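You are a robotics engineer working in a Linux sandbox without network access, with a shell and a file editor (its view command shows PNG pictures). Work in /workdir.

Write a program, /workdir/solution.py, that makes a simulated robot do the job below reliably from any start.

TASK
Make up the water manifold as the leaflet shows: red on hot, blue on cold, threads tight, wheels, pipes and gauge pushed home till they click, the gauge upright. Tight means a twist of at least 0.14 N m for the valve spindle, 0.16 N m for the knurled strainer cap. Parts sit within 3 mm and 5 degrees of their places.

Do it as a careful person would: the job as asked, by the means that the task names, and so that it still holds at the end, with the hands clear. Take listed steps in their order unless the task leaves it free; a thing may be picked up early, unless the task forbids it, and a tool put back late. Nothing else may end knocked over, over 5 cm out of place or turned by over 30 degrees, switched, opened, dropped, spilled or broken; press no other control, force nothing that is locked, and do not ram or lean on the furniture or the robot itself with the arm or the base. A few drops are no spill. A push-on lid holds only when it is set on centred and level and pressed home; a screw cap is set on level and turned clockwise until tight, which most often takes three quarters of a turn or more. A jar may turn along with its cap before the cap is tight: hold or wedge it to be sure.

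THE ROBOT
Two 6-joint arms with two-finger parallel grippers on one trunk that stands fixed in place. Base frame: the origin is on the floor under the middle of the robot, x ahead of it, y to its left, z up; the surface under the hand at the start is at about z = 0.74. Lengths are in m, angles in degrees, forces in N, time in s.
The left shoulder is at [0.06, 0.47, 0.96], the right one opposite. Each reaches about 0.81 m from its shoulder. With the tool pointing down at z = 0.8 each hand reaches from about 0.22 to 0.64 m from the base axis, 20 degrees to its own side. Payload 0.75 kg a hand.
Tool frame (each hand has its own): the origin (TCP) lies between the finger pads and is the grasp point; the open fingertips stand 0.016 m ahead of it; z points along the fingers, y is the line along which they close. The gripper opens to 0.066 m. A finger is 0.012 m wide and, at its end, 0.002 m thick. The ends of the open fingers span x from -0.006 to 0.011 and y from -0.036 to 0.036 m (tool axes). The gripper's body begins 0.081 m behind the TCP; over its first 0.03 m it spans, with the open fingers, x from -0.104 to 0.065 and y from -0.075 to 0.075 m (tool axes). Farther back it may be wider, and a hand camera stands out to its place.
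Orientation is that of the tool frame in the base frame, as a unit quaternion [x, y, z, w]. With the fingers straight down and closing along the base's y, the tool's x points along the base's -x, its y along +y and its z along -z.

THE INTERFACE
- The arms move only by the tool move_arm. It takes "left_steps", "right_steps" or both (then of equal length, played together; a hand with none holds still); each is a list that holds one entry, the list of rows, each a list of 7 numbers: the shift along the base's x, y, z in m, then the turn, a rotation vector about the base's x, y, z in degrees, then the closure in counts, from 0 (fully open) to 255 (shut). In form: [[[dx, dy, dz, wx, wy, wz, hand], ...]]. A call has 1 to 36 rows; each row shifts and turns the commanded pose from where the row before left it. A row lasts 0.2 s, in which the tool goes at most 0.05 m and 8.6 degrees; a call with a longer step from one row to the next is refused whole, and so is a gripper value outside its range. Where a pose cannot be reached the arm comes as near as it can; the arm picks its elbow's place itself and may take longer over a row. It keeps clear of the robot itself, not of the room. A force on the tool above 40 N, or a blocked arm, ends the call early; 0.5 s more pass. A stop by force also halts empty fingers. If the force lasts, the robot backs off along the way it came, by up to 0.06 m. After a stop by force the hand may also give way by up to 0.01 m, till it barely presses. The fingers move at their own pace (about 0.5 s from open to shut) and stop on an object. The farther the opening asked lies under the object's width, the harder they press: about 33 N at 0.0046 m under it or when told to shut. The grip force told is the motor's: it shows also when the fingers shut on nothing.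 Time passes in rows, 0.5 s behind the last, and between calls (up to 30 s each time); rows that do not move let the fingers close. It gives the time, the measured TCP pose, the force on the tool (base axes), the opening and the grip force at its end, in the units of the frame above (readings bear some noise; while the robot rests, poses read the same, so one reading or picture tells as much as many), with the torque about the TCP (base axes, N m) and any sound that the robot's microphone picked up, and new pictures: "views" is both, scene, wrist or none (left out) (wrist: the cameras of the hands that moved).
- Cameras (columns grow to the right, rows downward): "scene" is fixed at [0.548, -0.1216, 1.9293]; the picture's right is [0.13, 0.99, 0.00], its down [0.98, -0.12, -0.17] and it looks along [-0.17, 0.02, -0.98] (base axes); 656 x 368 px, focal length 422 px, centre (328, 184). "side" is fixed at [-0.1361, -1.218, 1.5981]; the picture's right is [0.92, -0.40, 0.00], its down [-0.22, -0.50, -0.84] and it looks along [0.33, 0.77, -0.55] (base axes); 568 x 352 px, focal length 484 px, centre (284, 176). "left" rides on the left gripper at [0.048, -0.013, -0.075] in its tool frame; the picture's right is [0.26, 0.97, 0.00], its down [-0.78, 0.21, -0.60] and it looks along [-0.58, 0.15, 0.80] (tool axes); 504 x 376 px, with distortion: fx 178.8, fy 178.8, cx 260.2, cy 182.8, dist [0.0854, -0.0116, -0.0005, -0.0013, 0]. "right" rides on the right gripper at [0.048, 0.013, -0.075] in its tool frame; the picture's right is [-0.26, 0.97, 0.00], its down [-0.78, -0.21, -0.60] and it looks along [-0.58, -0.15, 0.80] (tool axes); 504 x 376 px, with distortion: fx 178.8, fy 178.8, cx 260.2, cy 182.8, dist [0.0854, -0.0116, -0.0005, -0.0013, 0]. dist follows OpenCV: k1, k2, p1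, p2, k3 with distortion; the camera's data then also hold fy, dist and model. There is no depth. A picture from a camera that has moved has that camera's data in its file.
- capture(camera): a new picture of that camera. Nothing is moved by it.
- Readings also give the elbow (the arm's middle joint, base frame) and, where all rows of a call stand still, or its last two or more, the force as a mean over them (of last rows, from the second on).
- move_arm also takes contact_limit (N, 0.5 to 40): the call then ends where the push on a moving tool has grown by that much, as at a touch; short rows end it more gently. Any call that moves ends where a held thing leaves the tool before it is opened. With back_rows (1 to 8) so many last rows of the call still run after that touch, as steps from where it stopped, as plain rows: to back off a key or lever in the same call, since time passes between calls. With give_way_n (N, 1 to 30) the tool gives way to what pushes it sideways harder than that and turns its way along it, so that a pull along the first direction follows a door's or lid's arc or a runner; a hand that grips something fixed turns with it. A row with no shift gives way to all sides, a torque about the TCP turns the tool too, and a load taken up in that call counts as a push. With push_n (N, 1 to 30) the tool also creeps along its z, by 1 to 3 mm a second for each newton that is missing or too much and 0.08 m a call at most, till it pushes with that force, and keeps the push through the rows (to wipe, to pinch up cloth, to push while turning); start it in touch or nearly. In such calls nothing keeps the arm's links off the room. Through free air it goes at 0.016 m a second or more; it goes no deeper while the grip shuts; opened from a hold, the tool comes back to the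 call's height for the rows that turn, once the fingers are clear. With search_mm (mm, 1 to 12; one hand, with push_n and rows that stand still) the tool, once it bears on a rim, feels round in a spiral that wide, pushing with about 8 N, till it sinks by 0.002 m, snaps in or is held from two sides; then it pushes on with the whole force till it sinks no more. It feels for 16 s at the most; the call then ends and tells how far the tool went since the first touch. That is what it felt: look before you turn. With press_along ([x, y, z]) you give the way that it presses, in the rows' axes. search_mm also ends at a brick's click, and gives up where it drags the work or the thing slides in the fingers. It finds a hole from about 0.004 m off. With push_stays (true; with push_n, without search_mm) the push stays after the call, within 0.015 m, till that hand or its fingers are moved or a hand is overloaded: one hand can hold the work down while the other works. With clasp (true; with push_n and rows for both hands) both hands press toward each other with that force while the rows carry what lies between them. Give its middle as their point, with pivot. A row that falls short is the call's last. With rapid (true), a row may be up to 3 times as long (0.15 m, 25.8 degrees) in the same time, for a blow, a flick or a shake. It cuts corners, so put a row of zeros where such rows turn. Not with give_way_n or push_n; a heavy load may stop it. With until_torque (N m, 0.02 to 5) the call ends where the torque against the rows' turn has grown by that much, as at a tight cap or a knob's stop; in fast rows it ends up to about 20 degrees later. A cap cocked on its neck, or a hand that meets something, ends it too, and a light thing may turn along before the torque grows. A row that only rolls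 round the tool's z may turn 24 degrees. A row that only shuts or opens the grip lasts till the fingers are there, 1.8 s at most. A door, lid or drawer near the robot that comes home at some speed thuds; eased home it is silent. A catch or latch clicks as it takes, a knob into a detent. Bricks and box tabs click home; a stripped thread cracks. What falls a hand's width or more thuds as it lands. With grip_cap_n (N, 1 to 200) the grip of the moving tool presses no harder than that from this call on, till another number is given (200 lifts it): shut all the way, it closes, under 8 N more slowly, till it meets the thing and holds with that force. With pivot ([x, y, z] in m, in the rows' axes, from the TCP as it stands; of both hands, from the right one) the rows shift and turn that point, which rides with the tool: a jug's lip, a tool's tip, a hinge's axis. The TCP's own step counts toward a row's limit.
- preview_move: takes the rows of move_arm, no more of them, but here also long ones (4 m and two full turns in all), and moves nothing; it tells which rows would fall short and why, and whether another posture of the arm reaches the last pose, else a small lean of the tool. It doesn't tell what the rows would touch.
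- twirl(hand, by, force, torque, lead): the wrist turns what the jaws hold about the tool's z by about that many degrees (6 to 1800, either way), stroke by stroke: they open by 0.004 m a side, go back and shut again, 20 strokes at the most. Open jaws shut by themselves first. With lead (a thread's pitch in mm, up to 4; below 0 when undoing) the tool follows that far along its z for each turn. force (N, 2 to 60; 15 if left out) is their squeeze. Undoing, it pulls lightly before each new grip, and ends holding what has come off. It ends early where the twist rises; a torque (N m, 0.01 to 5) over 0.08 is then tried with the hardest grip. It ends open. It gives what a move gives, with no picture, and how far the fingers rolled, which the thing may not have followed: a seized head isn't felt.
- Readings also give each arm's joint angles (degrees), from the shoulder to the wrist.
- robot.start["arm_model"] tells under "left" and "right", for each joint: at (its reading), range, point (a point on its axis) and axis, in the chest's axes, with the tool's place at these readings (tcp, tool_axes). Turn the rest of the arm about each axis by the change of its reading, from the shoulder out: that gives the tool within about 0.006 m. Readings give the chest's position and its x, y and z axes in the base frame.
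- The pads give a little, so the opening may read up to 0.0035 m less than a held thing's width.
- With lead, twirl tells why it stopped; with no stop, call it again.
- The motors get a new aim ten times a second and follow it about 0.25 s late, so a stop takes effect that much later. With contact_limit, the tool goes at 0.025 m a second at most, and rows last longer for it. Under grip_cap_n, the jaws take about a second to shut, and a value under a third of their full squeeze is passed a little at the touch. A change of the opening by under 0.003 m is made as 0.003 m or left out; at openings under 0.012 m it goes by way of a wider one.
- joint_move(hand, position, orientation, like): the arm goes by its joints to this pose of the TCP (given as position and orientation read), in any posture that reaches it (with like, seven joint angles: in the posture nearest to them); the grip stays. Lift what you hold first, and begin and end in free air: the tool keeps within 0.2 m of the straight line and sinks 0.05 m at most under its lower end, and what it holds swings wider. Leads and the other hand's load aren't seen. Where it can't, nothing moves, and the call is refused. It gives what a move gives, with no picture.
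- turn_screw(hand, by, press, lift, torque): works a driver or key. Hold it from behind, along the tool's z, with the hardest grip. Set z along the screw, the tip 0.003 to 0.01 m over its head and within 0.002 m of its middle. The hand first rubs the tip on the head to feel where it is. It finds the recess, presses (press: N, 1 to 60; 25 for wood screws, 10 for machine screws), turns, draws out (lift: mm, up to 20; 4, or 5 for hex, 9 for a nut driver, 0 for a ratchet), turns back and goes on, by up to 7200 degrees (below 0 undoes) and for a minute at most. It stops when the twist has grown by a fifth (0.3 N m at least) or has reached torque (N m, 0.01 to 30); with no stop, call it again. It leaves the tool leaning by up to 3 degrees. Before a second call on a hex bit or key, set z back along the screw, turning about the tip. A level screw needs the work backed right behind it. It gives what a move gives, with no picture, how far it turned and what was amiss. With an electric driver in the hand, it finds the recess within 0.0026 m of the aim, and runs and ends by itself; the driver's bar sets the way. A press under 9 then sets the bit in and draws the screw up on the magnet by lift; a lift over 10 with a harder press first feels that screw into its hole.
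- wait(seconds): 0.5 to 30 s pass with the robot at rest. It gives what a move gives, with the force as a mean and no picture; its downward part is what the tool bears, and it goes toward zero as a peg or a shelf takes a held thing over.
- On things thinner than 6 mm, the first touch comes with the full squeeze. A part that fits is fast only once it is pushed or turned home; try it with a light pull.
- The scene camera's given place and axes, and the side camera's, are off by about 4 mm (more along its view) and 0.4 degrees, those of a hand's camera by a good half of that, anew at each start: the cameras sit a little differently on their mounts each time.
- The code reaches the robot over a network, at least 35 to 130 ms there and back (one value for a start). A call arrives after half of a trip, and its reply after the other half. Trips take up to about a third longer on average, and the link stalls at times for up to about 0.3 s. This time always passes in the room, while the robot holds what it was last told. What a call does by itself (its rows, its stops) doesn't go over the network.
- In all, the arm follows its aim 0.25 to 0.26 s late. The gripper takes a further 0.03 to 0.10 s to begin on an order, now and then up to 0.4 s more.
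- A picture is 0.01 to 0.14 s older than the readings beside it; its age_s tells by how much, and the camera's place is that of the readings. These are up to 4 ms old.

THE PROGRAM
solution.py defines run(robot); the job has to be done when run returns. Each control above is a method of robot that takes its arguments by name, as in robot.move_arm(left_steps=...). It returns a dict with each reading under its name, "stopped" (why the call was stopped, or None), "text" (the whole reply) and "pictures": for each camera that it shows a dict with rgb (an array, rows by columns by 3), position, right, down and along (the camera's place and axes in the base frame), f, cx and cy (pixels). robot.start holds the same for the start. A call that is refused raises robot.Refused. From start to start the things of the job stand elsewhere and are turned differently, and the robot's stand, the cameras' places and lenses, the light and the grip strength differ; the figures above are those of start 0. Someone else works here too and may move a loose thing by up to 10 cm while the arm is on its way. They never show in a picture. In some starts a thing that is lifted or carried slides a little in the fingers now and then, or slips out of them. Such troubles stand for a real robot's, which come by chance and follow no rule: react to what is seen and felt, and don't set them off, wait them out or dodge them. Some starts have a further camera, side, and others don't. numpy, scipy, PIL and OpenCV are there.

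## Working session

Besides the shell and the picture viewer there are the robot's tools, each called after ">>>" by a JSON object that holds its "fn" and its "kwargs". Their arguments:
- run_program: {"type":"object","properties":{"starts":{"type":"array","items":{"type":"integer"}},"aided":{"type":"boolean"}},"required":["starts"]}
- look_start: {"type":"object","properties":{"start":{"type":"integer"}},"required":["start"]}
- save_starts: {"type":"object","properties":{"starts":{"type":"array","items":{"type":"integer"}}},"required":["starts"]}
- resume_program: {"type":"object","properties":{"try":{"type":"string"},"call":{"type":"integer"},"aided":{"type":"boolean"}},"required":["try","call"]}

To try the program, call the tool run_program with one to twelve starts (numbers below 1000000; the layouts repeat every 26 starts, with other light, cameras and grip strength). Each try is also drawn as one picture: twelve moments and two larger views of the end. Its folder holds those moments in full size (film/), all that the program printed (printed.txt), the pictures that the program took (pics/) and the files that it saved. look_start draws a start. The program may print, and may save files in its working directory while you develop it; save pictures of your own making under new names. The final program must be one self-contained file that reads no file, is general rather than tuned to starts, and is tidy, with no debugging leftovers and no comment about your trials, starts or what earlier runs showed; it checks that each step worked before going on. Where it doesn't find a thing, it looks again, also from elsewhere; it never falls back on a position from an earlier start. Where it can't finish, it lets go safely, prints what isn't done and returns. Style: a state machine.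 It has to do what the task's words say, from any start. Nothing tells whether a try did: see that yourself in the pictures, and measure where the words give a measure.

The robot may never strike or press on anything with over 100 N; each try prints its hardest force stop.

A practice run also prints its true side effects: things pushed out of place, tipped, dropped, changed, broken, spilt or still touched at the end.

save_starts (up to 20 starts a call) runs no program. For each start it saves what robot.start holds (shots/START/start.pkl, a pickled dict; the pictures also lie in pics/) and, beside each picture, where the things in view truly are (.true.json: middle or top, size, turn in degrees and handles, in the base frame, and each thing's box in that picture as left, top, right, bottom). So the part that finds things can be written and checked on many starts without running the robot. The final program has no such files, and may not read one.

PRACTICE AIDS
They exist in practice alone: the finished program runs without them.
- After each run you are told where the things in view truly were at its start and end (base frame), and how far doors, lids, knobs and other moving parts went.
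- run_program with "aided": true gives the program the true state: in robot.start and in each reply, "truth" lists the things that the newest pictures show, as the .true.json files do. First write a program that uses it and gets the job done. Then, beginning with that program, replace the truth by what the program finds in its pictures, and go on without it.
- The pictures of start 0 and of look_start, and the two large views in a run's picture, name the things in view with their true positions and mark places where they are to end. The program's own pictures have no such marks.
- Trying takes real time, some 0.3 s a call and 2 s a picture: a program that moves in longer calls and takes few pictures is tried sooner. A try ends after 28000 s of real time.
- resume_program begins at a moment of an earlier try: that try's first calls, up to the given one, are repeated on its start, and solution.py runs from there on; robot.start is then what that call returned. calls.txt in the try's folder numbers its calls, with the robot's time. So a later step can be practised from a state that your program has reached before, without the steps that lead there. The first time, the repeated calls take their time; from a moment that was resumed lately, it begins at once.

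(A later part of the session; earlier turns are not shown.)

```bash
cd /workdir; cat runs/043_start1032/log.txt | cut -c1-260; ls runs/043_start1032/film; cat src/m7_plan.py
```

```text
[0 t0 real0 cpu0] set_up 
  swing left [-26.9  -9.8  92.7   0.   97.8 -26.7] -> [ 20.6 -44.1 132.2  -3.5  82.5  20.7] got [ 20.2 -43.8 131.9  -3.2  82.7  20.4] off [0. 0. 0. 0. 0. 0.] F [5.9, 2.2, 5.5] [0.0, 0.18, -0.01]
  swing right [56.5 39.  44.9  0.  97.  56.4] -> [-20.6 -44.1 132.2   3.5  82.5 -20.7] got [-20.5 -43.8 132.    3.7  82.7 -20.8] off [0. 0. 0. 0. 0. 0.] F [5.8, -1.5, 5.5] [0.05, 0.27, 0.02]
[3 t4 real4 cpu1] calibrate 
  swing left [ 20.2 -43.8 131.9  -3.2  82.7  20.4] -> [-45.6  33.7  83.    8.9  23.6 -12.5] got [-45.4  33.9  83.1   8.1  23.8 -11.5] off [0. 0. 0. 0. 0. 0.] F [-8.5, 9.2, 1.1] [0.16, 0.1, 0.0]
  sight 5 left (0.76, 876)
  swing left [-45.4  33.9  83.1   8.1  23.8 -11.5] -> [ -58.3   63.5   38.6 -126.9  -89.8   15.3] got [ -58.3   63.4   39.2 -126.8  -89.5   15.5] off [-0.5 -0.2 -0.3  1.  -0.6  0.2] F [-11.7, 20.1, 3.3] [-0.05, -0.1, -0.16]
  sight 7 left (0.71, 424)
  swing left [ -58.3   63.4   39.2 -126.8  -89.5   15.5] -> [-26.1  44.6  51.9 158.  -67.8  -1.9] got [-26.1  44.5  52.7 158.  -67.7  -2. ] off [-0.2 -0.1  0.2  0.7 -1.5  0.7] F [-2.5, 1.0, -5.8] [-0.09, 0.0, 0.0]
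  sight 9 left (0.76, 1135)
  swing left [-26.1  44.5  52.7 158.  -67.7  -2. ] -> [ -40.    19.8  104.4 -143.6  -20.     8.5] got [ -40.    19.9  104.3 -143.9  -19.9    8.7] off [-0.1 -0.1  0.2  0.7 -1.5  0.7] F [8.3, -7.0, -3.5] [0.23, 0.03, 0.07]
  sight 11 left (0.79, 549)
  swing left [ -40.    19.9  104.3 -143.9  -19.9    8.7] -> [-58.   62.   38.7  53.5  91.8 135.8] got [-57.9  62.1  39.1  53.3  91.7 135.8] off [-0.1 -0.   0.1  0.7 -1.5  0.7] F [-10.7, 20.1, 1.3] [-0.16, 0.04, -0.15]
  sight 13 left (0.77, 673)
  swing left [-57.9  62.1  39.1  53.3  91.7 135.8] -> [-12.   26.2 111.3  87.6 -35.8   3.8] got [-12.   26.3 111.   87.9 -35.9   3.9] off [-0.1 -0.   0.1  0.7 -1.6  0.7] F [9.6, -3.3, -5.3] [0.12, -0.04, 0.16]
  sight 15 left (0.61, 801)
  refused joint_move it found no way there; nothing moved
  swing left [-12.   26.3 111.   87.9 -35.9   3.9] -> [-31.1  40.4  79.4  63.9  23.2 -77.7] got [-31.1  40.6  79.5  63.1  22.9 -76.7] off [-0.1  0.   0.1  0.7 -1.6  0.7] F [-9.7, 6.7, 3.0] [-0.12, 0.02, -0.14]
  swing left [-31.1  40.6  79.5  63.1  22.9 -76.7] -> [ -50.3   54.6   47.9   39.9   82.3 -159.2] got [ -50.4   54.9   47.7   39.9   82.4 -159.2] off [-0.1  0.   0.1  0.7 -1.6  0.7] F [-14.0, 16.3, 0.8] [-0.06, -0.14, -0.14]
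  swing left [-12.   26.3 111.   87.9 -35.9   3.9] -> [ -50.3   54.6   47.9   39.9   82.3 -159.2] got [ -50.4   54.9   47.7   39.9   82.4 -159.2] off [-0.1  0.   0.1  0.7 -1.6  0.7] F [-14.0, 16.3, 0.8] [-0.06, -0.14, -0.14]
  sight 18 left (0.73, 362)
  swing left [ -50.4   54.9   47.7   39.9   82.4 -159.2] -> [ 20.7 -44.1 132.1  -4.2  84.1  20. ] got [ 20.9 -44.  132.   -4.3  84.2  20. ] off [-0.1  0.   0.1  0.7 -1.6  0.8] F [6.7, 1.3, 3.8] [0.13, -0.15, 0.02]
  swing right [-20.5 -43.8 132.    3.7  82.7 -20.8] -> [42.8 41.9 58.5 -1.4 54.6  3.3] got [42.9 42.1 58.5 -1.7 55.   3.5] off [0. 0. 0. 0. 0. 0.] F [-13.1, -11.8, -0.3] [-0.16, 0.2, -0.01]
  sight 21 right (0.76, 870)
  swing right [42.9 42.1 58.5 -1.7 55.   3.5] -> [ 56.8  57.   50.  126.3 -84.2 -14.4] got [ 56.8  56.9  50.2 126.5 -83.8 -14.2] off [ 0.2  0.5 -0.  -1.  -1.4  2.7] F [-2.4, -4.9, 1.8] [0.14, -0.1, 0.2]
  sight 23 right (0.8, 398)
  swing right [ 56.8  56.9  50.2 126.5 -83.8 -14.2] -> [  18.    37.4   64.6 -155.3  -66.4  -11.8] got [  18.    37.2   65.6 -155.4  -66.4  -11.7] off [ 0.3  0.7 -0.6 -0.9 -0.9  2.9] F [-3.2, -1.0, -6.0] [0.04, 0.14, 0.03]
  sight 25 right (0.75, 1104)
  swing right [  18.    37.2   65.6 -155.4  -66.4  -11.7] -> [ 23.8  17.2 124.8 -38.5 -19.5 145.4] got [ 23.8  17.5 124.7 -38.2 -19.7 145.1] off [ 0.4  0.4 -0.3 -0.9 -1.   3. ] F [9.0, 3.5, -6.5] [0.19, -0.14, 0.07]
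  sight 27 right (0.81, 449)
  swing right [ 23.8  17.5 124.7 -38.2 -19.7 145.1] -> [  49.1   27.4  108.7   74.7  -23.8 -117.2] got [  49.    27.5  108.7   75.2  -23.7 -117.6] off [ 0.4  0.4 -0.4 -0.9 -1.1  2.9] F [-5.9, -7.2, 2.9] [0.06, 0.12, 0.11]
  sight 29 right (0.69, 860)
  swing right [  49.    27.5  108.7   75.2  -23.7 -117.6] -> [  8.9  18.2 114.2  87.9  40.5 115.9] got [  8.9  18.4 114.2  88.   40.4 115.4] off [ 0.4  0.4 -0.3 -0.9 -1.1  2.9] F [9.3, 1.6, -3.6] [-0.22, -0.07, -0.09]
  swing right [  8.9  18.4 114.2  88.   40.4 115.4] -> [  8.9  25.2 110.2  87.9  40.5 115.9] got [  8.9  25.1 110.5  88.1  40.6 115.5] off [ 0.4  0.4 -0.3 -0.9 -1.1  2.9] F [-8.5, -1.6, 2.9] [-0.08, 0.0, -0.04]
  sight 32 right (0.71, 838)
  ! 33 joint_move stopped (right hand): the force on the tool passed its limit at 54 N (the readings are from after the stop); the commanded pose is now the measured one stopped (right hand): the force on the tool passed its limit at 54 N (the readings are fro
  swing right [  8.9  25.1 110.5  88.1  40.6 115.5] -> [  51.2   28.4  104.1  -95.8   26.7 -126.1] got [ 29.5  30.7  99.3  26.5  17.4 -23.6] off [ 0.4  0.4 -0.3 -0.9 -1.1  3. ] F [-7.4, -4.7, 5.8] [-0.25, -0.36, -0.37]
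>> calibrate: the right arm stopped (right hand): the force on the tool passed its limit at 54 N (the readings are from after the stop); the commanded pose is now the measured one
[33 t71 real59 cpu4] recover 
[36 t74 real61 cpu4] survey 
  swing right [ 28.3  24.9  96.5  21.   24.3 -17.6] -> [-20.9 -44.5 132.5   4.4  83.6 -23.7] got [-21.  -44.4 132.4   4.6  83.5 -24. ] off [ 0.4  0.4 -0.3 -0.9 -1.1  3. ] F [5.4, -1.4, 4.2] [-0.04, -0.27, -0.01]
  parts 38 pi0.78 pi0.76 pi0.72 pi0.72 wh0.87 wh0.85 ca0.82 st0.82 wh0.78 wh0.78 sp0.71 sp0.70 ga0.68 sp0.57 sp0.55 ca0.44? ga0.25?
[38 t76 real65 cpu6] scout 
>> undone ['spindle 3', 'spindle 4', 'spindle 2', 'spindle 1', 'blue wheel 3', 'blue wheel 4', 'red wheel 2', 'red wheel 1', 'strainer', 'strainer cap', 'gauge', 'blue pipe 3', 'blue pipe 4', 'red pipe 2', 'red pipe 1'] calls 38 real 65 cpu 6
00_0s.png
01_4s.png
02_11s.png
03_25s.png
04_34s.png
05_41s.png
06_48s.png
07_55s.png
08_63s.png
09_74s.png
10_76s.png
11_76s.png
# ---------------------------------------------------------------- planning

HAND_CAMERA = np.array([48, 0, -75]) * MM
CLEAR_SIGHT = unit([-0.3, 0, 1])
LEAST_SLACK = np.array([0, -2]) * MM
STAGE = np.array([0.34, 0, TABLE_Z])
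STAND = Shape([Solid(0, 830, rectangle(-200, 205, -620, 620))] + [Solid(0, 1000, 75, (60, y, 0)) for y in (-470, 470)],
              500)


class Terrain:
    """The height of whatever stands on the bench, grown by several margins to tell clearances quickly.

    shunned: tool poses at which a grip has failed.
    """

    CELL, LOW, SIZE = 2 * MM, np.array([0.0, -0.9]), np.array([500, 900])
    MARGINS = np.array([0, 2, 4, 8, 14, 24], np.float32) * MM

    def __init__(self, things, shunned=()):
        self.shunned = shunned
        top = np.full(self.SIZE, TABLE_Z, np.float32)
        for shape, pose in things + [(STAND, Pose())]:
            for solid, planes in zip(shape.solids, shape.planes):
                self.add(top, pose.apply(solid.corners()), planes[:, :3] @ pose.R.T, planes[:, 3], pose.p)
        self.levels = np.stack([cv2.dilate(top, disc(round(m / self.CELL))) for m in self.MARGINS], -1)

    def cells(self, points):
        return np.clip(np.round((points[..., :2] - self.LOW) / self.CELL).astype(int), 0, self.SIZE - 1)

    def add(self, top, corners, normals, offsets, origin):
        (i0, j0), (i1, j1) = self.cells(corners.min(0)), self.cells(corners.max(0)) + 1
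        places = self.LOW + lattice(np.arange(i0, i1), np.arange(j0, j1)) * self.CELL
        slope = np.where(np.abs(normals[:, 2]) < 1e-6, 1e-6, normals[:, 2])
        z = (offsets + 0.4 * MM + normals @ origin - places @ normals[:, :2].T) / slope
        roof, floor = z[:, slope > 0].min(1), z[:, slope < 0].max(1)
        patch = top[i0:i1, j0:j1]
        np.maximum(patch, np.where(roof > floor, roof, 0).reshape(patch.shape), out=patch, casting='unsafe')

    def clearance(self, points):
        cells = self.cells(points)
        above = points[..., 2:].astype(np.float32) - self.levels[cells[..., 0], cells[..., 1]]
        return np.minimum(above, self.MARGINS).max(-1)

    def slack(self, tools, opening, every=1):
        """How much more room than they need the fingertips have, and the rest of the hand."""
        points, need = (a[::every] for a in hand_points(opening))
        spare = self.clearance(tools.apply(points)) - need
        tips = points[:, 2] > -8 * MM
        return spare[..., tips].min(-1), spare[..., ~tips].min(-1)


def strain(q):
    """The cost of a posture: a straight elbow or wrist and joints near their ends make the arm imprecise."""
    q = np.degrees(q)
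    room = (np.minimum(q - np.degrees(JOINT_MIN), np.degrees(JOINT_MAX) - q) * [1, 3, 1, 1, 1, 1]).min(-1)
    cost = sum(np.maximum(short, 0) ** 2 for short in (
        (58 - q[..., 2]) / 13, (26 - np.abs(q[..., 4])) / 7, (14 - room) / 4,
        (np.abs(q[..., 4]) - 85) / 10, (np.abs(q[..., 3]) - 100) / 50, (q[..., 2] - 150) / 8))
    bad = np.isnan(cost) | (q[..., 2] < 28) | (np.abs(q[..., 4]) < 9) | (room < 6)
    return np.where(bad, np.inf, cost)


def reach_cost(side, sweeps):
    """For each row of tool poses: the strain of going through them, and the posture to begin in."""
    q = postures(side, sweeps)
    jump = np.abs(np.diff(q, axis=-3)).max((-3, -1), initial=0)
    cost = np.where(jump < 45 * DEG, strain(q).max(-2), np.inf)
    return cost.min(-1), np.where(cost[..., :1] <= cost[..., 1:], q[..., 0, 0, :], q[..., 0, 1, :])


def room_cost(terrain, sweeps, opening):
    """For each row of tool poses: the cost of how near the hand comes to things."""
    spare = np.ones((2, len(sweeps.p)))
    for every, step in lattice([11, 1], np.arange(sweeps.p.shape[1])[::-1]):
        free = np.flatnonzero((spare > LEAST_SLACK[:, None]).all(0))
        for k in np.array_split(free, len(free) // (300 * every) + 1):
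            spare[:, k] = np.minimum(spare[:, k], terrain.slack(sweeps[k, step], opening, every))
    tips, rest = np.maximum(spare, LEAST_SLACK[:, None])
    cost = 2 * np.exp(-tips / (2 * MM)) + 6 * np.exp(-rest / (5 * MM)) + 12 * (rest < 0)
    return np.where((spare > LEAST_SLACK[:, None]).all(0), cost, np.inf)


def sweep_cost(side, sweeps, terrain, opening):
    cost, q = reach_cost(side, sweeps)
    possible = np.isfinite(cost)
    cost[possible] += room_cost(terrain, sweeps[possible], opening)
    return cost, q


def slant_cost(tools):
    """The cost of a hand that leans far, or has one finger lower than the other."""
    lean, tilt = angle_between(tools.axis, -Z) / DEG, np.arcsin(np.minimum(np.abs(tools.R[..., 2, 1]), 1)) / DEG
    return np.where((lean < 72) & (tilt < 51), (np.maximum(lean - 35, 0) / 20) ** 2 + (tilt / 25) ** 2, np.inf)


def way_back(tools):
    """The way up that keeps a gripped thing midway between the fingers."""
    across = tools.R[..., 1]
    return unit(Z - across * across[..., 2:])


def approach(tools):
    """The way down to each tool pose: from where the camera has a good view, just above it, and there."""
    up = way_back(tools)
    return stack([tools.shifted(0.035 * (up - tools.axis)), tools.shifted(0.025 * up), tools], tools.p.ndim - 1)


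def widened(width, margin):
    return min(width + margin, MAX_OPENING)


class Choice:
    """A planned use of one arm: its cost, the posture to begin in, and what else belongs to it."""

    def __init__(self, cost=np.inf, side=None, q=None, **details):
        self.cost, self.side, self.q = float(cost), side, q
        self.__dict__.update(details)

    def __bool__(self):
        return bool(np.isfinite(self.cost))


def cheapest(choices):
    return min(choices, key=lambda choice: choice.cost, default=Choice())


def free_grips(part, skewed):
    """Grips from all round that serve to move a part; a skewed one turns it square as the fingers shut."""
    steps = (6, 3, 9) if skewed else (15, 10, 90)
    azimuth, lean, roll = np.radians(lattice(*map(range, (0, 0, 0), (360, 61, 360), steps))).T
    axes = part.pose.R.T @ tool_axes(azimuth, lean)
    axes = axes @ rot_z(heading(axes[:, 2]) + roll)
    for waist in part.kind.waists:
        skew = np.abs(np.degrees(angle_between(axes[..., 1], Z)) % 180 - 90)
        skew = 90 - skew if waist.endwise else skew
        k = (skew < (21 if skewed else 6)) & (angle_between(axes[..., 2], -Z) <= waist.lean)
        if k.any():
            yield waist.grips(axes[k], (skew[k] / 12) ** 2)


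def squared(place):
    """Where a part at this place between the fingers ends up when they shut on it."""
    axis = place.axis
    return place.turned(shortest_turn(axis, axis * ([1, 0, 1] if abs(axis[1]) < 0.7 else Y)), pad_point(6))


def gripping(part, grips):
    """The tool poses for these grips, a little higher where the fingertips would graze what the part lies on."""
    tools = part.pose @ grips.grasps
    ends = lattice(FINGER[0, 1:3], np.array([-0.5, 0.5]) * (grips.width + 16 * MM), FINGER[:1, 0])
    height = tools.apply(ends)[..., 2].min(-1) - part.pose.apply(part.kind.shape.corners)[:, 2].min()
    return tools.shifted(way_back(tools) * np.clip(3.5 * MM - height, 0, 2.5 * MM)[:, None])


def plan_picks(side, part, grips, terrain, onward=0.0, count=1):
    """The best few of these grips on the part, each with the opening to come in with."""
    tools = gripping(part, grips)
    grasps, sweeps = part.pose.inv() @ tools, approach(tools)
    cost, q = reach_cost(side, sweeps)
    cost += slant_cost(tools) + grips.costs
    for tool in terrain.shunned:
        cost += 8 * np.exp(-((tools.R - tool.R) ** 2).sum((1, 2)) / 0.4 - ((tools.p - tool.p) ** 2).sum(1) / 0.04 ** 2)
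    room, openings = np.full(len(cost), np.inf), np.zeros(len(cost))
    for margin, extra in ((18 * MM, 0), (10 * MM, 2)):
        k = np.flatnonzero(np.isfinite(cost + onward) & (room > 2 + extra))
        tried = room_cost(terrain, sweeps[k], widened(grips.width, margin)) + extra
        openings[k[tried < room[k]]] = widened(grips.width, margin)
        room[k] = np.minimum(room[k], tried)
    own, total = cost + room, cost + room + onward
    return [Choice(total[k], side, q[k], own=own[k], part=part, grasp=grasps[k], width=grips.width, opening=openings[k])
            for k in np.argsort(total)[:count] if np.isfinite(total[k])]


def seating_costs(side, job, manifold, terrain, grasps):
    """For each grip and each spin of the part: the cost of taking it into its seat, and the posture above it."""
    kind = job.kind
    depths = np.array([-0.03, 0, kind.home if kind.fixing == 'click' else kind.entry + 2 * MM])
    sweeps = manifold @ job.at(depths, SPINS[:, None]) @ grasps[:, None, None]
    flat = Pose(sweeps.p.reshape(-1, 3, 3), sweeps.R.reshape(-1, 3, 3, 3))
    cost, q = sweep_cost(side, flat, terrain, widened(kind.waist.width, 12 * MM))
    return (cost + slant_cost(flat[:, 0])).reshape(-1, len(SPINS)), q.reshape(-1, len(SPINS), 6)


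def spin_costs(kind):
    askew = np.abs(wrap(SPINS - DIAL_UPRIGHT))
    return (2 * (askew > 0.01) + askew) * (kind is GAUGES)


def fitting_costs(side, job, manifold, terrain):
< truncated lines 247-278 >
...ests = kind.rests if tumbled else kind.rests[:1]
        spots = self.free_spots(6)
        rest, spot, spin = lattice(range(len(self.rests)), range(len(spots)), range(len(SPINS))).T
        self.poses = stack([kind.resting(self.rests[i], spots[j], SPINS[k]) for i, j, k in zip(rest, spot, spin)])
        onward = np.full(len(spot), 40.0)
        for side in SIDES:
            k = np.flatnonzero(np.isfinite(fitting[side]))
            tools = self.poses[:, None] @ kind.grips.grasps[k]
            cost = reach_cost(side, tools[:, :, None])[0] + slant_cost(tools) + kind.grips.costs[k] + fitting[side][k]
            onward = np.minimum(onward, cost.min(1, initial=np.inf))
        self.onward = onward + 0.2 * spot

    def free_spots(self, count):
        spots, chosen = STAGE + lattice(np.arange(-0.04, 0.12, 0.02), np.arange(-0.24, 0.25, 0.02), [0]), []
        size = np.linalg.norm(self.kind.shape.corners - self.kind.shape.middle, axis=1).max()
        rank = np.linalg.norm(spots - STAGE, axis=1) - 8 * bare_radius(self.terrain, spots, size + 0.05, 1 * MM)
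        for _ in range(count):
            chosen.append(spots[rank.argmin()])
            rank[np.linalg.norm(spots - chosen[-1], axis=1) < 0.05] += 0.2
        return chosen

    def promise(self, grips):
        """For each grip on a tumbled part: about what it costs to go on from it, by how far the hand must lean."""
        slant = angle_between(grips.grasps.axis, Z)[:, None] + np.radians([tilt for tilt, _ in self.rests])
        return (slant_cost(Pose(R=rot_y(slant))) + self.onward.reshape(len(self.rests), -1).min(1)).min(1)

    def tools(self, place, tip=0):
        """For each way to lay the part that is held at this place in the fingers, the tool's pose."""
        spun = levelled(place) if self.tumbled else place
        tools = self.poses @ spun.turned(rot_y(tip * DEG), pad_point()).inv()
        lowest = (tools @ place).apply(self.kind.shape.corners)[..., 2].min(1)
        return tools.shifted(Z * (TABLE_Z + (1.5 + abs(tip) / 15) * MM - lowest)[:, None])

    def estimate(self, side, place):
        tools = self.tools(place)
        return (reach_cost(side, tools[:, None])[0] + slant_cost(tools) + self.onward).min()

    def plan(self, side, place, width, tip=0):
        """The best way to lay it. With tip, it is let go that many degrees off its rest, to fall the rest."""
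        tools, choices = self.tools(place, tip), []
        cost, q = sweep_cost(side, approach(tools), self.terrain, widened(width, 12 * MM))
        cost += slant_cost(tools) + (tip / 8) ** 2
        for k in np.argsort(cost + self.onward)[:5]:
            if np.isfinite(cost[k]):
                fetch = plan_direct(Part(self.kind, self.poses[k], 1, True), self.terrain, self.fitting)
                choices.append(Choice(cost[k] + min(40, fetch.cost), side, q[k], pose=self.poses[k],
                                      let_go=(tools[k] @ place).shifted(-Z * 1.5 * MM)))
        return cheapest(choices)


def plan_relay(part, terrain, later, fitting, skewed):
    """The best grip that takes a part from where it lies to a pose from which it can be fitted later."""
    staging, picks = Staging(part.kind, later, fitting, is_tumbled(part.kind, part.pose)), []
    for grips in free_grips(part, skewed):
        promise = staging.promise(grips) if staging.tumbled else 0.0
        picks += [pick for side in SIDES for pick in plan_picks(side, part, grips, terrain, promise, 40)]
    picks.sort(key=lambda pick: pick.own + staging.estimate(pick.side, squared(pick.grasp.inv())))
    best = Choice()
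    for k, pick in enumerate(picks[:12]):
        if k < 3 or not best:
            pick.cost = pick.own + staging.plan(pick.side, squared(pick.grasp.inv()), pick.width).cost + 3
            best = cheapest([best, pick])
    best.direct = False
    return best


def ease(part, terrain):
    """How much room the hand has to spare in its best grip on the part; below zero where none fits."""
    best = -40 * MM
    for grips in free_grips(part, False):
        tools = gripping(part, grips)
        for side in SIDES:
            k = np.isfinite(reach_cost(side, tools[:, None])[0] + slant_cost(tools))
            if k.any():
                tips, rest = terrain.slack(tools[k], widened(grips.width, 12 * MM), 3)
                best = max(best, np.minimum(4 * tips, rest).max() - grips.costs.min() * MM)
    return best


def shoves(part, terrain):
    """Ways to shove a low part along, the best first: the point touched, the move and where the part should end."""
    skin = part.pose.apply(np.vstack([solid.corners(4) for solid in part.kind.shape.solids]))
    middle, foot, lying = part.middle, skin[:, 2].min(), abs(part.pose.axis[2]) < 0.7
    if part.pose.axis[2] > 0.9 and skin[:, 2].max() - foot > 42 * MM:
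        return []
    footprint = raised(polygon(12, part.kind.waist.width / 2), foot - middle[2])
    grounded, options = terrain.clearance(middle + footprint).min(), []
    for angle, aside, length in lattice(SPINS, np.array([0, -6, 6, -12, 12][:1 + 4 * lying]) * MM, [0.022, 0.045]):
        way, across = rot_z(angle).T[:2]
        band = skin[np.abs((skin - middle) @ across - aside) < 7.5 * MM]
        lever = way * ((middle - band) @ way).max(initial=0) - across * aside
        slant = wrap(heading(lever) - angle)
        turn = 2 * np.arctan(np.tan(slant / 2) * np.exp(length * norm(lever) / (lever @ lever + 0.012 ** 2))) - slant
        end = Part(part.kind, part.pose.turned(rot_z(turn), middle - lever).shifted(way * length), 1.0, False)
        track = np.linspace(middle, end.middle, 5)[:, None] + footprint
        if len(band) and abs(turn) < 60 * DEG and terrain.clearance(track).min() > grounded - 1 * MM:
            spot = np.r_[end.middle[:2], TABLE_Z]
            away = min(norm(spot - shoulder) for shoulder in SHOULDER.values())
            likely = [end.pose.turned(rot_z(a * DEG), end.middle) for a in ((-20, 20) if lying else (0,))]
            merit = np.mean([min(ease(Part(part.kind, pose, 1.0, False), terrain), 10 * MM) for pose in likely])
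            merit += 0.3 * (bare_radius(terrain, spot[None], 0.07, 0.01)[0] - away)
            options.append(Choice(-merit / MM, touch=np.r_[(middle - lever)[:2], foot], move=way * length, end=end))
    return sorted(options, key=lambda option: option.cost)


def plan_shove(side, place, options, terrain, crowded):
    """The best of these shoves for a pipe that is held as a stick, at this place in the fingers.

    terrain is the bench without the part to be shoved, crowded the bench with it.
    """
    azimuth, lean, spin = np.radians(lattice(range(0, 360, 30), range(0, 31, 10), range(0, 360, 15))).T
    axes = rot_z(azimuth) @ rot_y(lean) @ rot_z(spin - azimuth)
    body, best = np.vstack([solid.corners(6) for solid in PIPE.solids]) + Z * 3 * MM, Choice()
    for option in options:
        head_start = option.cost - options[0].cost
        if head_start > best.cost:
            break
        way = unit(option.move)
        start = Pose(option.touch + Z * 14 * MM - way * 16 * MM, axes) @ Pose(-Z * 6 * MM)
        move = option.move + way * 8 * MM
        sticks = stack([start.shifted(shift) for shift in (Z * 0.035, 0, move / 2, move)], 1)
        room = np.minimum(crowded.clearance(sticks[:, :2].apply(body)), terrain.clearance(sticks[:, 2:].apply(body)))
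        room = room.min((1, 2))
        k = np.flatnonzero(room > 1.9 * MM)
        cost, q = sweep_cost(side, sticks[k] @ place.inv(), crowded, 20 * MM)
        cost += head_start + 10 * np.exp(-room[k] / (3 * MM)) + (lean[k] / (20 * DEG)) ** 2
        best = cheapest([best] + [Choice(cost[i], side, q[i], start=start[k[i]], move=move, end=option.end)
                                  for i in np.argsort(cost)[:1]])
    return best


def stick_costs(bench, part):
    """For each arm and each grip on a pipe: the cost of shoving the part with it."""
    terrain, crowded = bench.terrain(part), bench.terrain()
    grasps, options = PIPES['red'].grips.grasps, shoves(part, terrain)
    lean = angle_between(grasps.axis, -Z) / DEG
    return {side: np.where(lean < 68, (lean - 55) / 5, np.inf)
            + plan_shove(side, grasps[lean.argmin()].inv(), options, terrain, crowded).cost for side in SIDES}


def plan_fetch(bench, parts, fitting, direct=True):
    """Which of the parts to take and how: straight to its use if that is easy, else first to a better place."""
    places = [(part, bench.terrain(part)) for part in parts]
    choices = [plan_direct(part, terrain, fitting) for part, terrain in places if direct and not must_be_righted(part)]
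    for skewed, limit in ((False, 9), (True, 20)):
        if cheapest(choices).cost > limit:
            choices += [plan_relay(part, terrain, bench.forecast(part.kind, part), fitting, skewed)
                        for part, terrain in places]
    return cheapest(choices)


def must_be_righted(part):
    """A gauge is stood up before it is fitted, so that its dial can be read."""
    return part.kind is GAUGES and is_tumbled(GAUGES, part.pose)


def pick_cost(part, terrain):
    return cheapest(pick for grips in free_grips(part, False) for side in SIDES
                    for pick in plan_picks(side, part, grips, terrain)).cost


def gets_shut_in(bench, part):
    """Whether the parts that are fitted before this one will stand in the way of taking it."""
    x, y, _ = bench.manifold.local(part.middle) / MM
    if x < (-190 if part.kind.shape is PIPE else -90) or not -460 < y < 120:
        return False
    later = pick_cost(part, bench.forecast(part.kind, part))
    return later > 12 or later > pick_cost(part, bench.terrain(part)) + 4


def stroke_tools(centre, azimuths, lean, roll):
    axes = tool_axes(azimuths, lean, roll)
    return Pose(centre - axes @ pad_point(), axes)


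def plan_strokes(centre, width, terrain, spans):
    """The best arc for turning what stands upright at the centre; spans are clockwise, in degrees."""
    lean, roll, start = np.radians(lattice(range(0, 61, 5), (0, 180), range(0, 360, 10))).T
    choices = []
    for side in SIDES:
        for span in spans:
            along = np.radians(np.linspace(0, span, int(abs(span) / 20) + 2))
            arcs = stroke_tools(centre, start[:, None] - along, lean[:, None], roll[:, None])
            for margin, extra in ((20 * MM, 0), (13 * MM, 2)):
                cost, q = sweep_cost(side, arcs, terrain, widened(width, margin))
                cost += extra + 2 * (lean / (45 * DEG)) ** 2 + 0.3 * roll + 3 * (1 - span / spans[0])
                k = cost.argmin()
                choices.append(Choice(cost[k], side, q[k], lean=lean[k], roll=roll[k], start=start[k],
                                      span=span * DEG, opening=widened(width, margin)))
    return cheapest(choices)


def aimed(targets, axes, distances):
    """Tool poses whose camera sees the targets just past the fingertips."""
    return Pose(targets - (axes @ (HAND_CAMERA + distances[:, None] * CLEAR_SIGHT)[..., None])[..., 0], axes)


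def plan_view(target, slant, terrain, handicaps, used, load):
    """A posture that shows the target from near, at about this slant from above, and not from a used place.

    handicaps: for each arm that may serve, what it costs to use it. load: points of what the hand carries.
    """
    tries = lattice(np.radians(range(0, 360, 15)), np.radians([5, 20, 35, 50, 62]), np.radians([0, 90, 180, 270]),
                    [0.15, 0.18, 0.22])
    tools = aimed(target, tool_axes(*tries.T[:3]), tries[:, 3])
    eyes = tools.apply(HAND_CAMERA[None])[:, 0]
    sight = target + unit(eyes - target)[:, None] * np.arange(0.03, 0.14, 0.005)[:, None]
    taste = ((angle_between(eyes - target, Z) / DEG - slant) / 15) ** 2 + 25 * tries[:, 3]
    taste += 6 * np.exp(-np.maximum(terrain.clearance(sight).min(1), -10 * MM) / (8 * MM))
    taste[terrain.clearance(tools.apply(load)).min(1, initial=1) < 20 * MM] = np.inf
    for eye in used:
        taste += 8 * np.exp(-(np.linalg.norm(eyes - eye, axis=1) / 0.08) ** 2)
    choices = []
    for side, handicap in handicaps.items():
        cost, q = reach_cost(side, tools[:, None])
        near = np.argsort(cost + taste)[:200]
        cost = (cost + taste)[near] + room_cost(terrain, tools[near, None].shifted(-Z * 0.015), MAX_OPENING)
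        choices.append(Choice(cost.min() + handicap, side, q[near[cost.argmin()]]))
    return cheapest(choices)


def calibration_postures(side, manifold, terrain, count):
    """Postures as unlike each other as can be that all show the manifold; the first is the plainest."""
    tries = lattice(np.arange(-330, 1, 55) * MM, np.radians(range(-80, 81, 20)), np.radians([10, 25, 40, 55]),
                    np.radians(range(-120, 181, 60)), [0.17, 0.21])
    tools = aimed(manifold.apply(tries[:, :1] * Y + Z * 0.06), tool_axes(*tries.T[1:4]), tries[:, 4])
    cost, q = reach_cost(side, tools[:, None])
    safe = (cost < 3) & (tools.p[:, 2] > TABLE_Z + 0.125) & (tools.p[:, 0] < manifold.p[0] + 0.02)
    safe[safe] = np.isfinite(room_cost(terrain, tools[safe, None].shifted(-Z * 0.035), MAX_OPENING))
    tries, q, cost = tries[safe], q[safe], cost[safe]
    oddness = 10 * np.abs(tries[:, 0] + 0.165) + np.abs(tries[:, 3]) - 10 * tries[:, 4] + cost + np.abs(q[:, 3])
    chosen = [oddness.argmin()]
    while len(chosen) < count:
        apart = np.linalg.norm((q[:, None] - q[chosen]) * [2, 2, 2, 1, 1.5, 0.5], axis=2).min(1)
        chosen.append((apart - 0.1 * cost).argmax())
    return list(q[chosen])


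def parking(side):
    return inverse(side, Pose([0.22, 1.1 * SHOULDER[side][1], 1.03], tool_axes(0, 10 * DEG)), np.zeros(6))


def route(side, start, goal, terrain, opening, load):
    """Stations from one posture to another between which the hand and its load (points) keep clear."""
    lift = np.radians([0, -7, 4, 0, 0, 0])
    points, need = hand_points(opening)
    points, need = np.vstack([points[::2], load]), np.r_[need[::2], np.zeros(len(load))]

    def spare(q):
        return (terrain.clearance(forward(side, q).apply(points)) - need).min(-1)

    ends = spare(np.array([start, goal]))
    best = -np.inf, None
    for up, down in sorted(lattice(range(6), range(6)).tolist(), key=lambda k: sum(k) + 0.1 * abs(k[0] - k[1])):
        stations = [start + up * lift] * bool(up) + [goal + down * lift] * bool(down) + [goal]
        way = np.vstack([np.linspace(a, b, int(np.abs(b - a).max() / (2 * DEG)) + 3)
                         for a, b in zip([start] + stations, stations)])
        places = forward(side, way).p
        eased = [end - 3 * MM + 0.15 * np.linalg.norm(places - p, axis=1) for end, p in zip(ends, places[[0, -1]])]
        margin = (spare(way) - np.minimum(np.minimum(*eased), 18 * MM)).min()
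        if margin >= 0:
            return stations
        best = max(best, (margin, stations), key=lambda b: b[0])
    if best[0] < -12 * MM:
        raise Trouble(f'no free way for the {side} arm')
    return best[1]
```

View /workdir/runs/043_start1032/film.png

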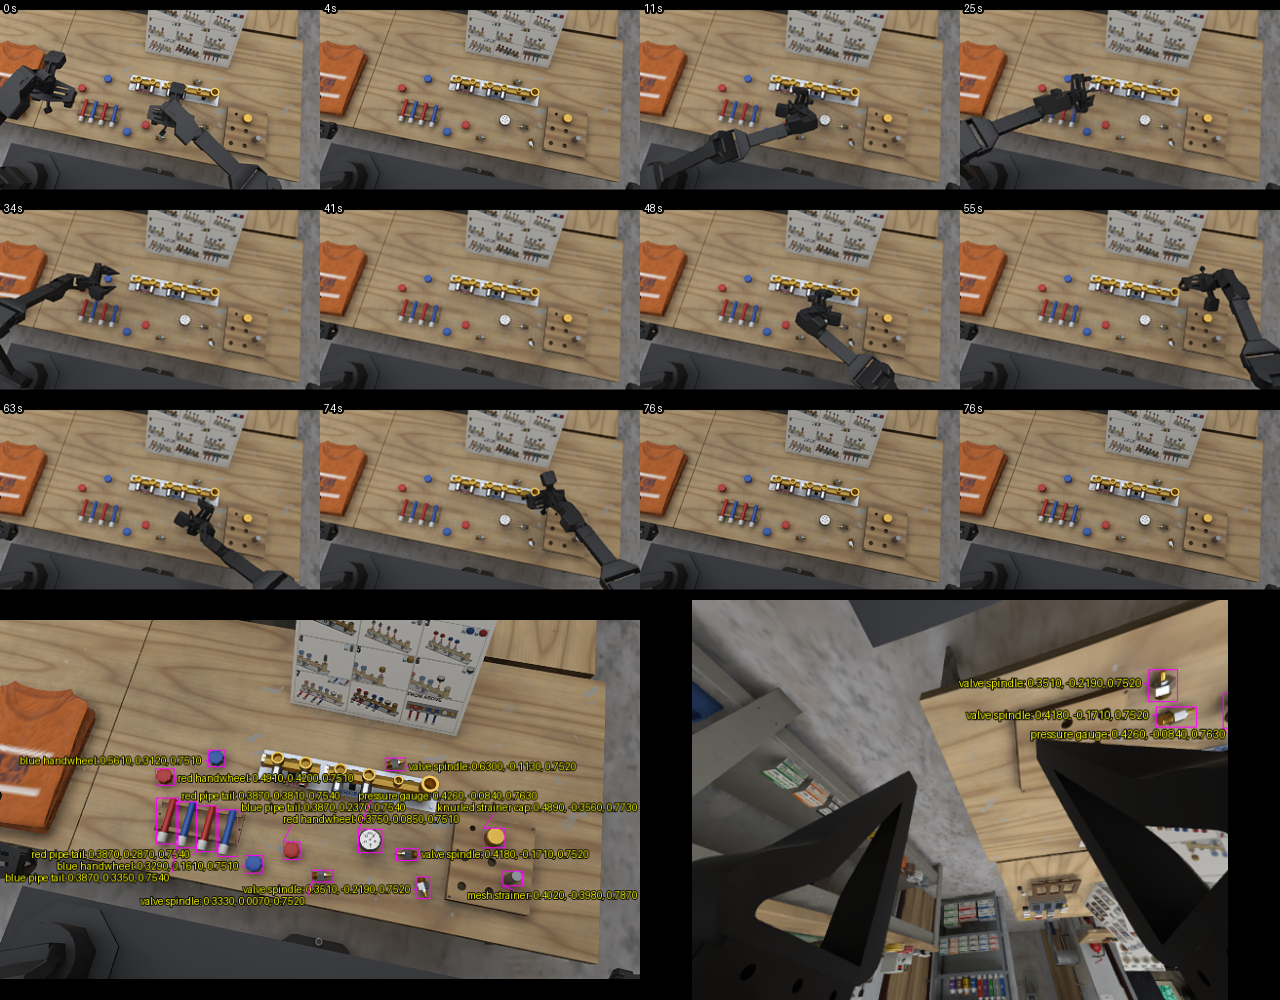

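View /workdir/runs/042_start1028/film.png

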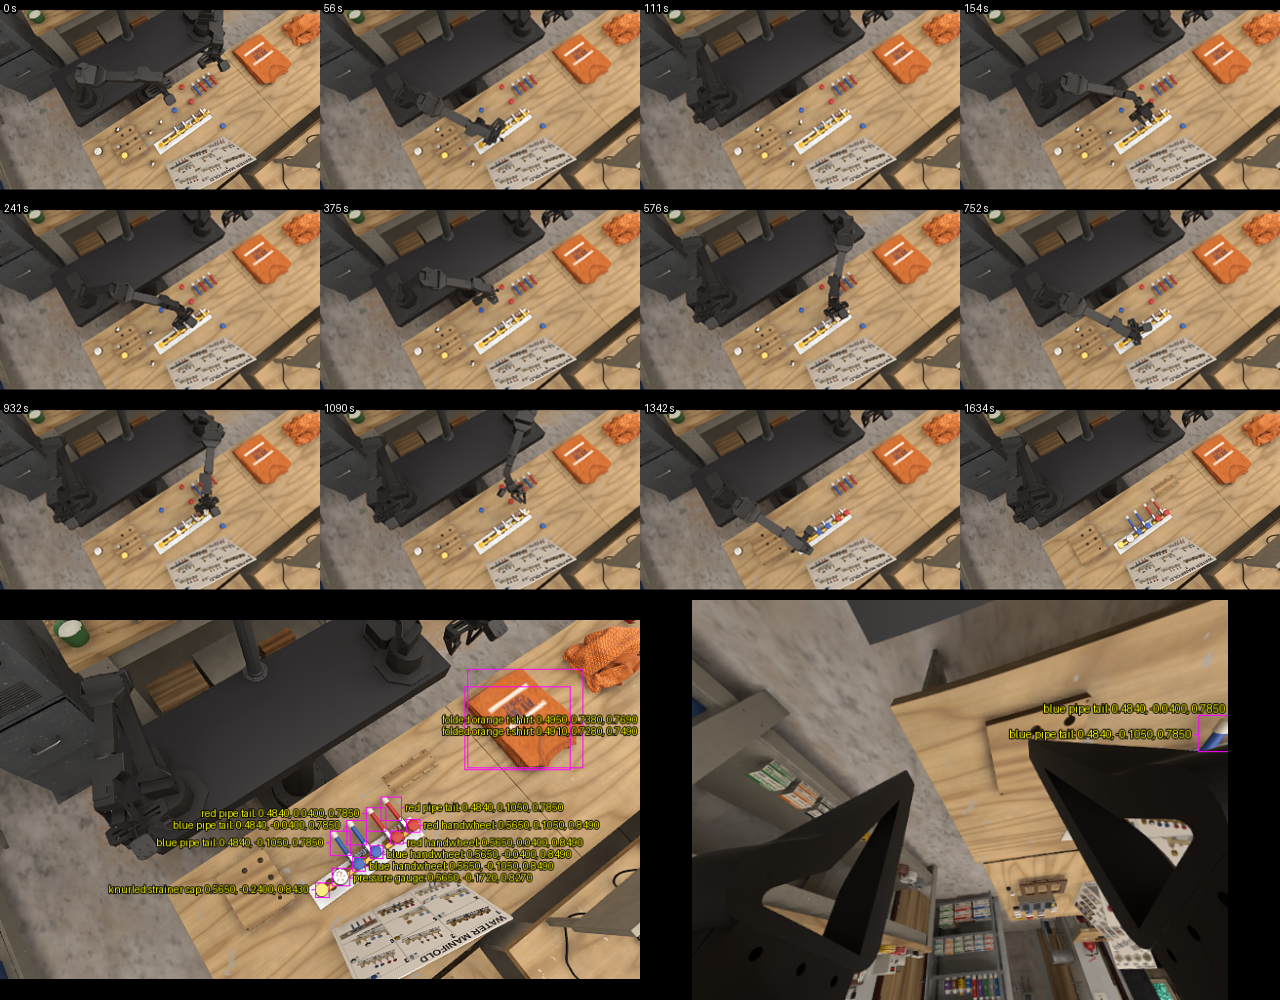

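```bash
cd /workdir; cat dev/replay.py | head -60; sed -n '/^def hand_points/,/^$/p' src/m*.py; grep -n "FINGER\b\|^HAND_\|^BODY" src/m3_shape.py src/m5_parts.py | head; cat dev/harness.py | head -120
```

```text
from harness import *
from recs import crop,grid
import glob,re
def V(run,n):
    d=load(f'/workdir/runs/{run}/dv/v{n:04d}.pkl'); v=View.__new__(View); v.__dict__.update(d['view']); v.rgb=cv2.imdecode(v.rgb,1); v.image=v.rgb.astype(np.float32)
    v.__dict__.setdefault('carried',[]); v.truth,v.state,v.job,v.held,v.n,v.run=d['truth'],d['state'],d['job'],d['held'],n,run
    if d['bench']:
        B=Bench.__new__(Bench); B.table=Pose([.2,-.6,.74]); B.__dict__.update(d['bench']); B.calibration=Calibration({},d['manifold']); v.bench=B
    return v
def numbers(run): return sorted(int(f[-8:-4]) for f in glob.glob(f'/workdir/runs/{run}/dv/v*.pkl'))
def S(run,n,name=None):
    f=sorted(glob.glob(f'/workdir/runs/{run}/dv/s{n:04d}_{name or "*"}.pkl'))[-1]; return load(f)[0]
def draw(v,items,p=None,half=.045,size=400,text=''):
    im,pr=crop(v,items[0][1].apply(items[0][0].middle) if p is None else p,half,size)
    for (sh,po),col in zip(items,[(0,255,0),(255,0,255),(0,255,255),(255,255,0)]*9):
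        for u in pr(po.apply(v.outline(sh,po,[it for it in items if it[1] is not po])[:,:3])): cv2.circle(im,tuple(np.round(u*8).astype(int).tolist()),7,col,-1,cv2.LINE_AA,3)
    cv2.putText(im,text or '%s %d'%(v.run[-7:],v.n),(2,14),0,.45,(255,255,0)); return im
def insertions(run):
    """lists of views from the grasp to the first view inside the seat"""
    cur=[]
    for n in numbers(run):
        v=V(run,n)
        if v.held and v.state in('pick','insert'):
            if v.state=='pick': cur=[]
            cur.append(v)
        else:
            if len(cur)>3 and cur[-1].state=='insert': yield cur
            cur=[]
def hand_points(opening):
    """Points all over the hand, in the tool frame, and the room that each of them needs."""
    finger = FINGER_SKIN + Y * opening / 2
    need = np.interp(-finger[:, 2], [-4 * MM, 40 * MM], [0.5 * MM, 3.5 * MM])
    return np.vstack([finger, finger * [1, -1, 1], HAND_SKIN]), np.r_[need, need, np.full(len(HAND_SKIN), 5 * MM)]
# ---------------------------------------------------------------- cameras and edge fitting

src/m3_shape.py:157:FINGER = np.array([[16, -3, 8, 0, 2.5], [8, -5, 10, 0, 5], [0, -7, 12, 0, 7], [-10, -10.5, 15, 0.5, 10],
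src/m3_shape.py:163:    z, x0, x1, y0, y1 = FINGER.T
src/m3_shape.py:181:        x0, x1, y0, y1 = (np.interp(-z, -FINGER[:, 0], column) for column in FINGER.T[1:])
src/m3_shape.py:188:HAND_SKIN = np.vstack([box_points(-18, 15, -75, 75, -104, -81), box_points(15, 45, -28, 28, -101, -84),
"""Development wrapper: logs, records and checkpoints the state machine."""
import pickle, time, sys, os, io, builtins
import lib
from truthy import *
np.set_printoptions(precision=1,suppress=True,linewidth=200)
KINDS=[SPINDLES,*WHEELS.values(),STRAINERS,CAPS,GAUGES,*PIPES.values()]
SHAPES=[MANIFOLD,BOARD,CRADLE,SPINDLE,WHEEL,STRAINER,CAP,GAUGE,PIPE]
def kind_of(t):
    n=t['name']; c=n.split()[0]
    return SPINDLES if 'spindle' in n else WHEELS[c] if 'wheel' in n else PIPES[c] if 'pipe' in n else STRAINERS if 'mesh' in n else CAPS if 'cap' in n else GAUGES if 'gauge' in n else None
KNOWN=('t:','left_','right_','chest','left joints','right joints','stops so far','truth')
class Rec:
    def __init__(s,robot,n=0): s._r=robot; s.start=robot.start; s.Refused=robot.Refused; s.n=n; s.truth=[]; s.t=0
    def __getattr__(s,name):
        def call(**k):
            try: r=getattr(s._r,name)(**k)
            except s.Refused as e: log('  refused',name,str(e)[:150]); raise
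            s.n+=1; s.t=r.get('t',s.t)
            if name=='capture': s.truth=r.get('truth') or []
            ex=[l[:200] for l in r['text'].split('\n') if not l.startswith(KNOWN)] if name!='capture' else []
            if ex or r.get('stopped'): log('  !',s.n,name,r.get('stopped') or '',*ex)
            return r
        return call
class P(pickle.Pickler):
    def persistent_id(s,o):
        if isinstance(o,Rec): return 'robot'
        for i,k in enumerate(KINDS+SHAPES):
            if o is k: return i
class U(pickle.Unpickler):
    robot=None
    def persistent_load(s,i): return s.robot if i=='robot' else (KINDS+SHAPES)[i]
def dump(o,f):
    with open(f,'wb') as h: P(h).dump(o)
def load(f,robot=None):
    u=U(open(f,'rb')); u.robot=robot; return u.load()
LOG=None
def log(*a):
    global LOG
    LOG=LOG or open('log.txt','w'); builtins.print(*a,file=LOG,flush=True)
def say(*a): log('>>',*a); builtins.print(*a,flush=True) if 'done' not in str(a[0])[-5:] else None
def wrapm(owner,name,after):
    f=getattr(owner,name)
    def g(*a,**k):
        r=f(*a,**k); after(r,*a,**k); return r
    g.__name__=name; setattr(owner,name,g)
def install(F):
    R=F.robot; lib.print=say; os.makedirs('dv',exist_ok=True)
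    def near(kind,p):
        ts=[t for t in R.truth if kind_of(t) is kind]
        return min(ts,key=lambda t:norm(np.array(t['centre'])-p)) if ts else None
    def err(kind,pose):
        m=pose.apply(kind.shape.middle); t=near(kind,m)
        return '' if not t else 'err %s tilt %d yaw %d'%((m-t['centre'])*1000,t['tilt'],t['yaw'])
    def keep(v,h):
        b=h.bench; d=dict(v.__dict__); d.pop('image'); d['rgb']=cv2.imencode('.png',v.rgb)[1]
        dump(dict(view=d,truth=R.truth,state=F.statename,job=F.job,held=h.held and (h.held.kind,h.held.pose),bench=b and {k:x for k,x in b.__dict__.items() if k!='calibration'},manifold=b and b.manifold),'dv/v%04d.pkl'%R.n)
    wrapm(Hands,'look',keep); wrapm(Hands,'overhead',keep)
    wrapm(Calibration,'sight',lambda r,c,v:log('  sight',R.n,v.source[0],r and (round(r.score,2),r.count)))
    wrapm(Calibration,'locate',lambda r,c,v,o:log('  locate',R.n,'FAIL' if r is c.manifold else (r.apply(c.manifold.local(v.tool.p))-v.tool.p)*1000))
    wrapm(Search,'parts',lambda r,s,*a:log('  parts',R.n,*['%s%s%.2f%s'%(p.kind.name.split()[-1][:2],'*' if p.sure else '',p.score,'' if not R.truth else (lambda t:'?' if not t or norm(p.middle-t['centre'])>.012 else 'F' if angle_between(p.pose.axis,truth_pose(t).axis)>.3 else '')(near(p.kind,p.middle))) for p in r]))
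    wrapm(lib,'find_held',lambda r,v,k,e,o:log('  held',R.n,'%.2f'%r.score,r.count,v.tool.R.T@(r.pose.p-e.p)*1000,v.tool.R.T@to_vector(r.pose.R@e.R.T)/DEG,err(k,r.pose)))
    wrapm(lib,'find_seated',lambda r,v,j,m,o:log('  seated',R.n,'%.2f'%r.score,r.count,r.pose and (m@j.seat).local(r.pose.p)*1000,r.pose and err(j.kind,r.pose)))
    wrapm(lib,'read_dial',lambda r,v,p:log('  dial',R.n,r and round(heading(r.R[:,0])/DEG,1),err(GAUGES,p)))
    wrapm(Hands,'align',lambda r,h,j:log('  in seat',r[0].local(h.held.pose.p)*1000,'tilt %.1f'%(angle_between(r[0].axis,h.held.pose.axis)/DEG)))
    wrapm(Hands,'seize',lambda r,h,k,p,t,w:log('  seize',R.n,'open %.1f'%(h.arm.opening*1000),(h.arm.tool.p-t.p)*1000,err(k,p)))
    wrapm(Hands,'sink',lambda r,h,*a:log('  sink',R.n,'%.1f'%(r*1000),*TRACE) or TRACE.clear())
    wrapm(Hands,'stroke',lambda r,h,*a:log('  stroke',R.n,round(r[0]/DEG),r[1],*TRACE) or TRACE.clear())
    TRACE=[]
    def pressed(r,a,path,f,p):
        d=(a.tool.p-path[-1].p)*1000
        TRACE.append('F%.0f:%.1f/%.0f'%(norm(f),a.tool.p@unit(f)*1000%100,-np.array(a.reply[a.side+'_ft_force'])@unit(f)) if len(path)==2 else '%.1f/%.2f/%.1f'%(a.opening*1000,-a.torque@a.tool.axis,norm(d)))
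    wrapm(Arm,'press',pressed)
    def brief(c):
        return 'none' if not c else '%s %.1f q%s'%(c.side,c.cost,np.round(c.q/DEG).astype(int))
    def fetched(c,b,parts,f,d=True):
        t=c and c.part.pose@c.grasp
        log('  fetch',parts[0].kind.name if parts else 'nothing',brief(c),*(() if not c else ('direct' if c.direct else 'lay',(b.manifold.local(c.part.middle)*1000).round(),'tilt%.0f w%.0f skew%.0f lean%.0f'%(angle_between(c.part.pose.axis,Z)/DEG,c.width*1000,90-angle_between(c.grasp.R[:,1],Z)/DEG,angle_between(t.axis,-Z)/DEG))))
    wrapm(lib,'plan_shove',lambda c,*a:c and log('  fetch','shove',brief(c),(c.move[:2]*1000).round(),'to',(F.bench.manifold.local(c.end.middle)*1000).round()))
    wrapm(Staging,'plan',lambda c,*a:c and F.statename=='lay' and log('  fetch','laying',brief(c),'tip',a[4:],'tilt%.0f'%(angle_between(c.pose.axis,Z)/DEG)))
    wrapm(lib,'plan_fetch',fetched)
    wrapm(lib,'plan_strokes',lambda c,*a:log('  strokes',brief(c),c and (round(c.lean/DEG),round(c.span/DEG))))
def drive(robot,checkpoint=None,stop=None,patch=None):
    if checkpoint:
        R=Rec(robot); F,name,R.n=load(checkpoint,R); state=getattr(F,name)
    else:
        R=Rec(robot); F=Fitter(R); state=F.set_up
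    install(F); t0=time.time()
    if patch: state=patch(F) or state
    while state:
        F.statename=state.__name__
        if F.statename not in ('scout',): dump((F,F.statename,R.n),'dv/s%04d_%s.pkl'%(R.n,F.statename))
        log('[%d t%.0f real%.0f cpu%.0f]'%(R.n,R.t,time.time()-t0,time.process_time()),F.statename,F.job.name if F.job else '')
        if stop and stop(F): break
        state=F.step(state)
    say('undone',[j.name for j in F.bench.jobs if not j.done],'calls',R.n,'real %.0f'%(time.time()-t0),'cpu %.0f'%time.process_time())
    return F
```

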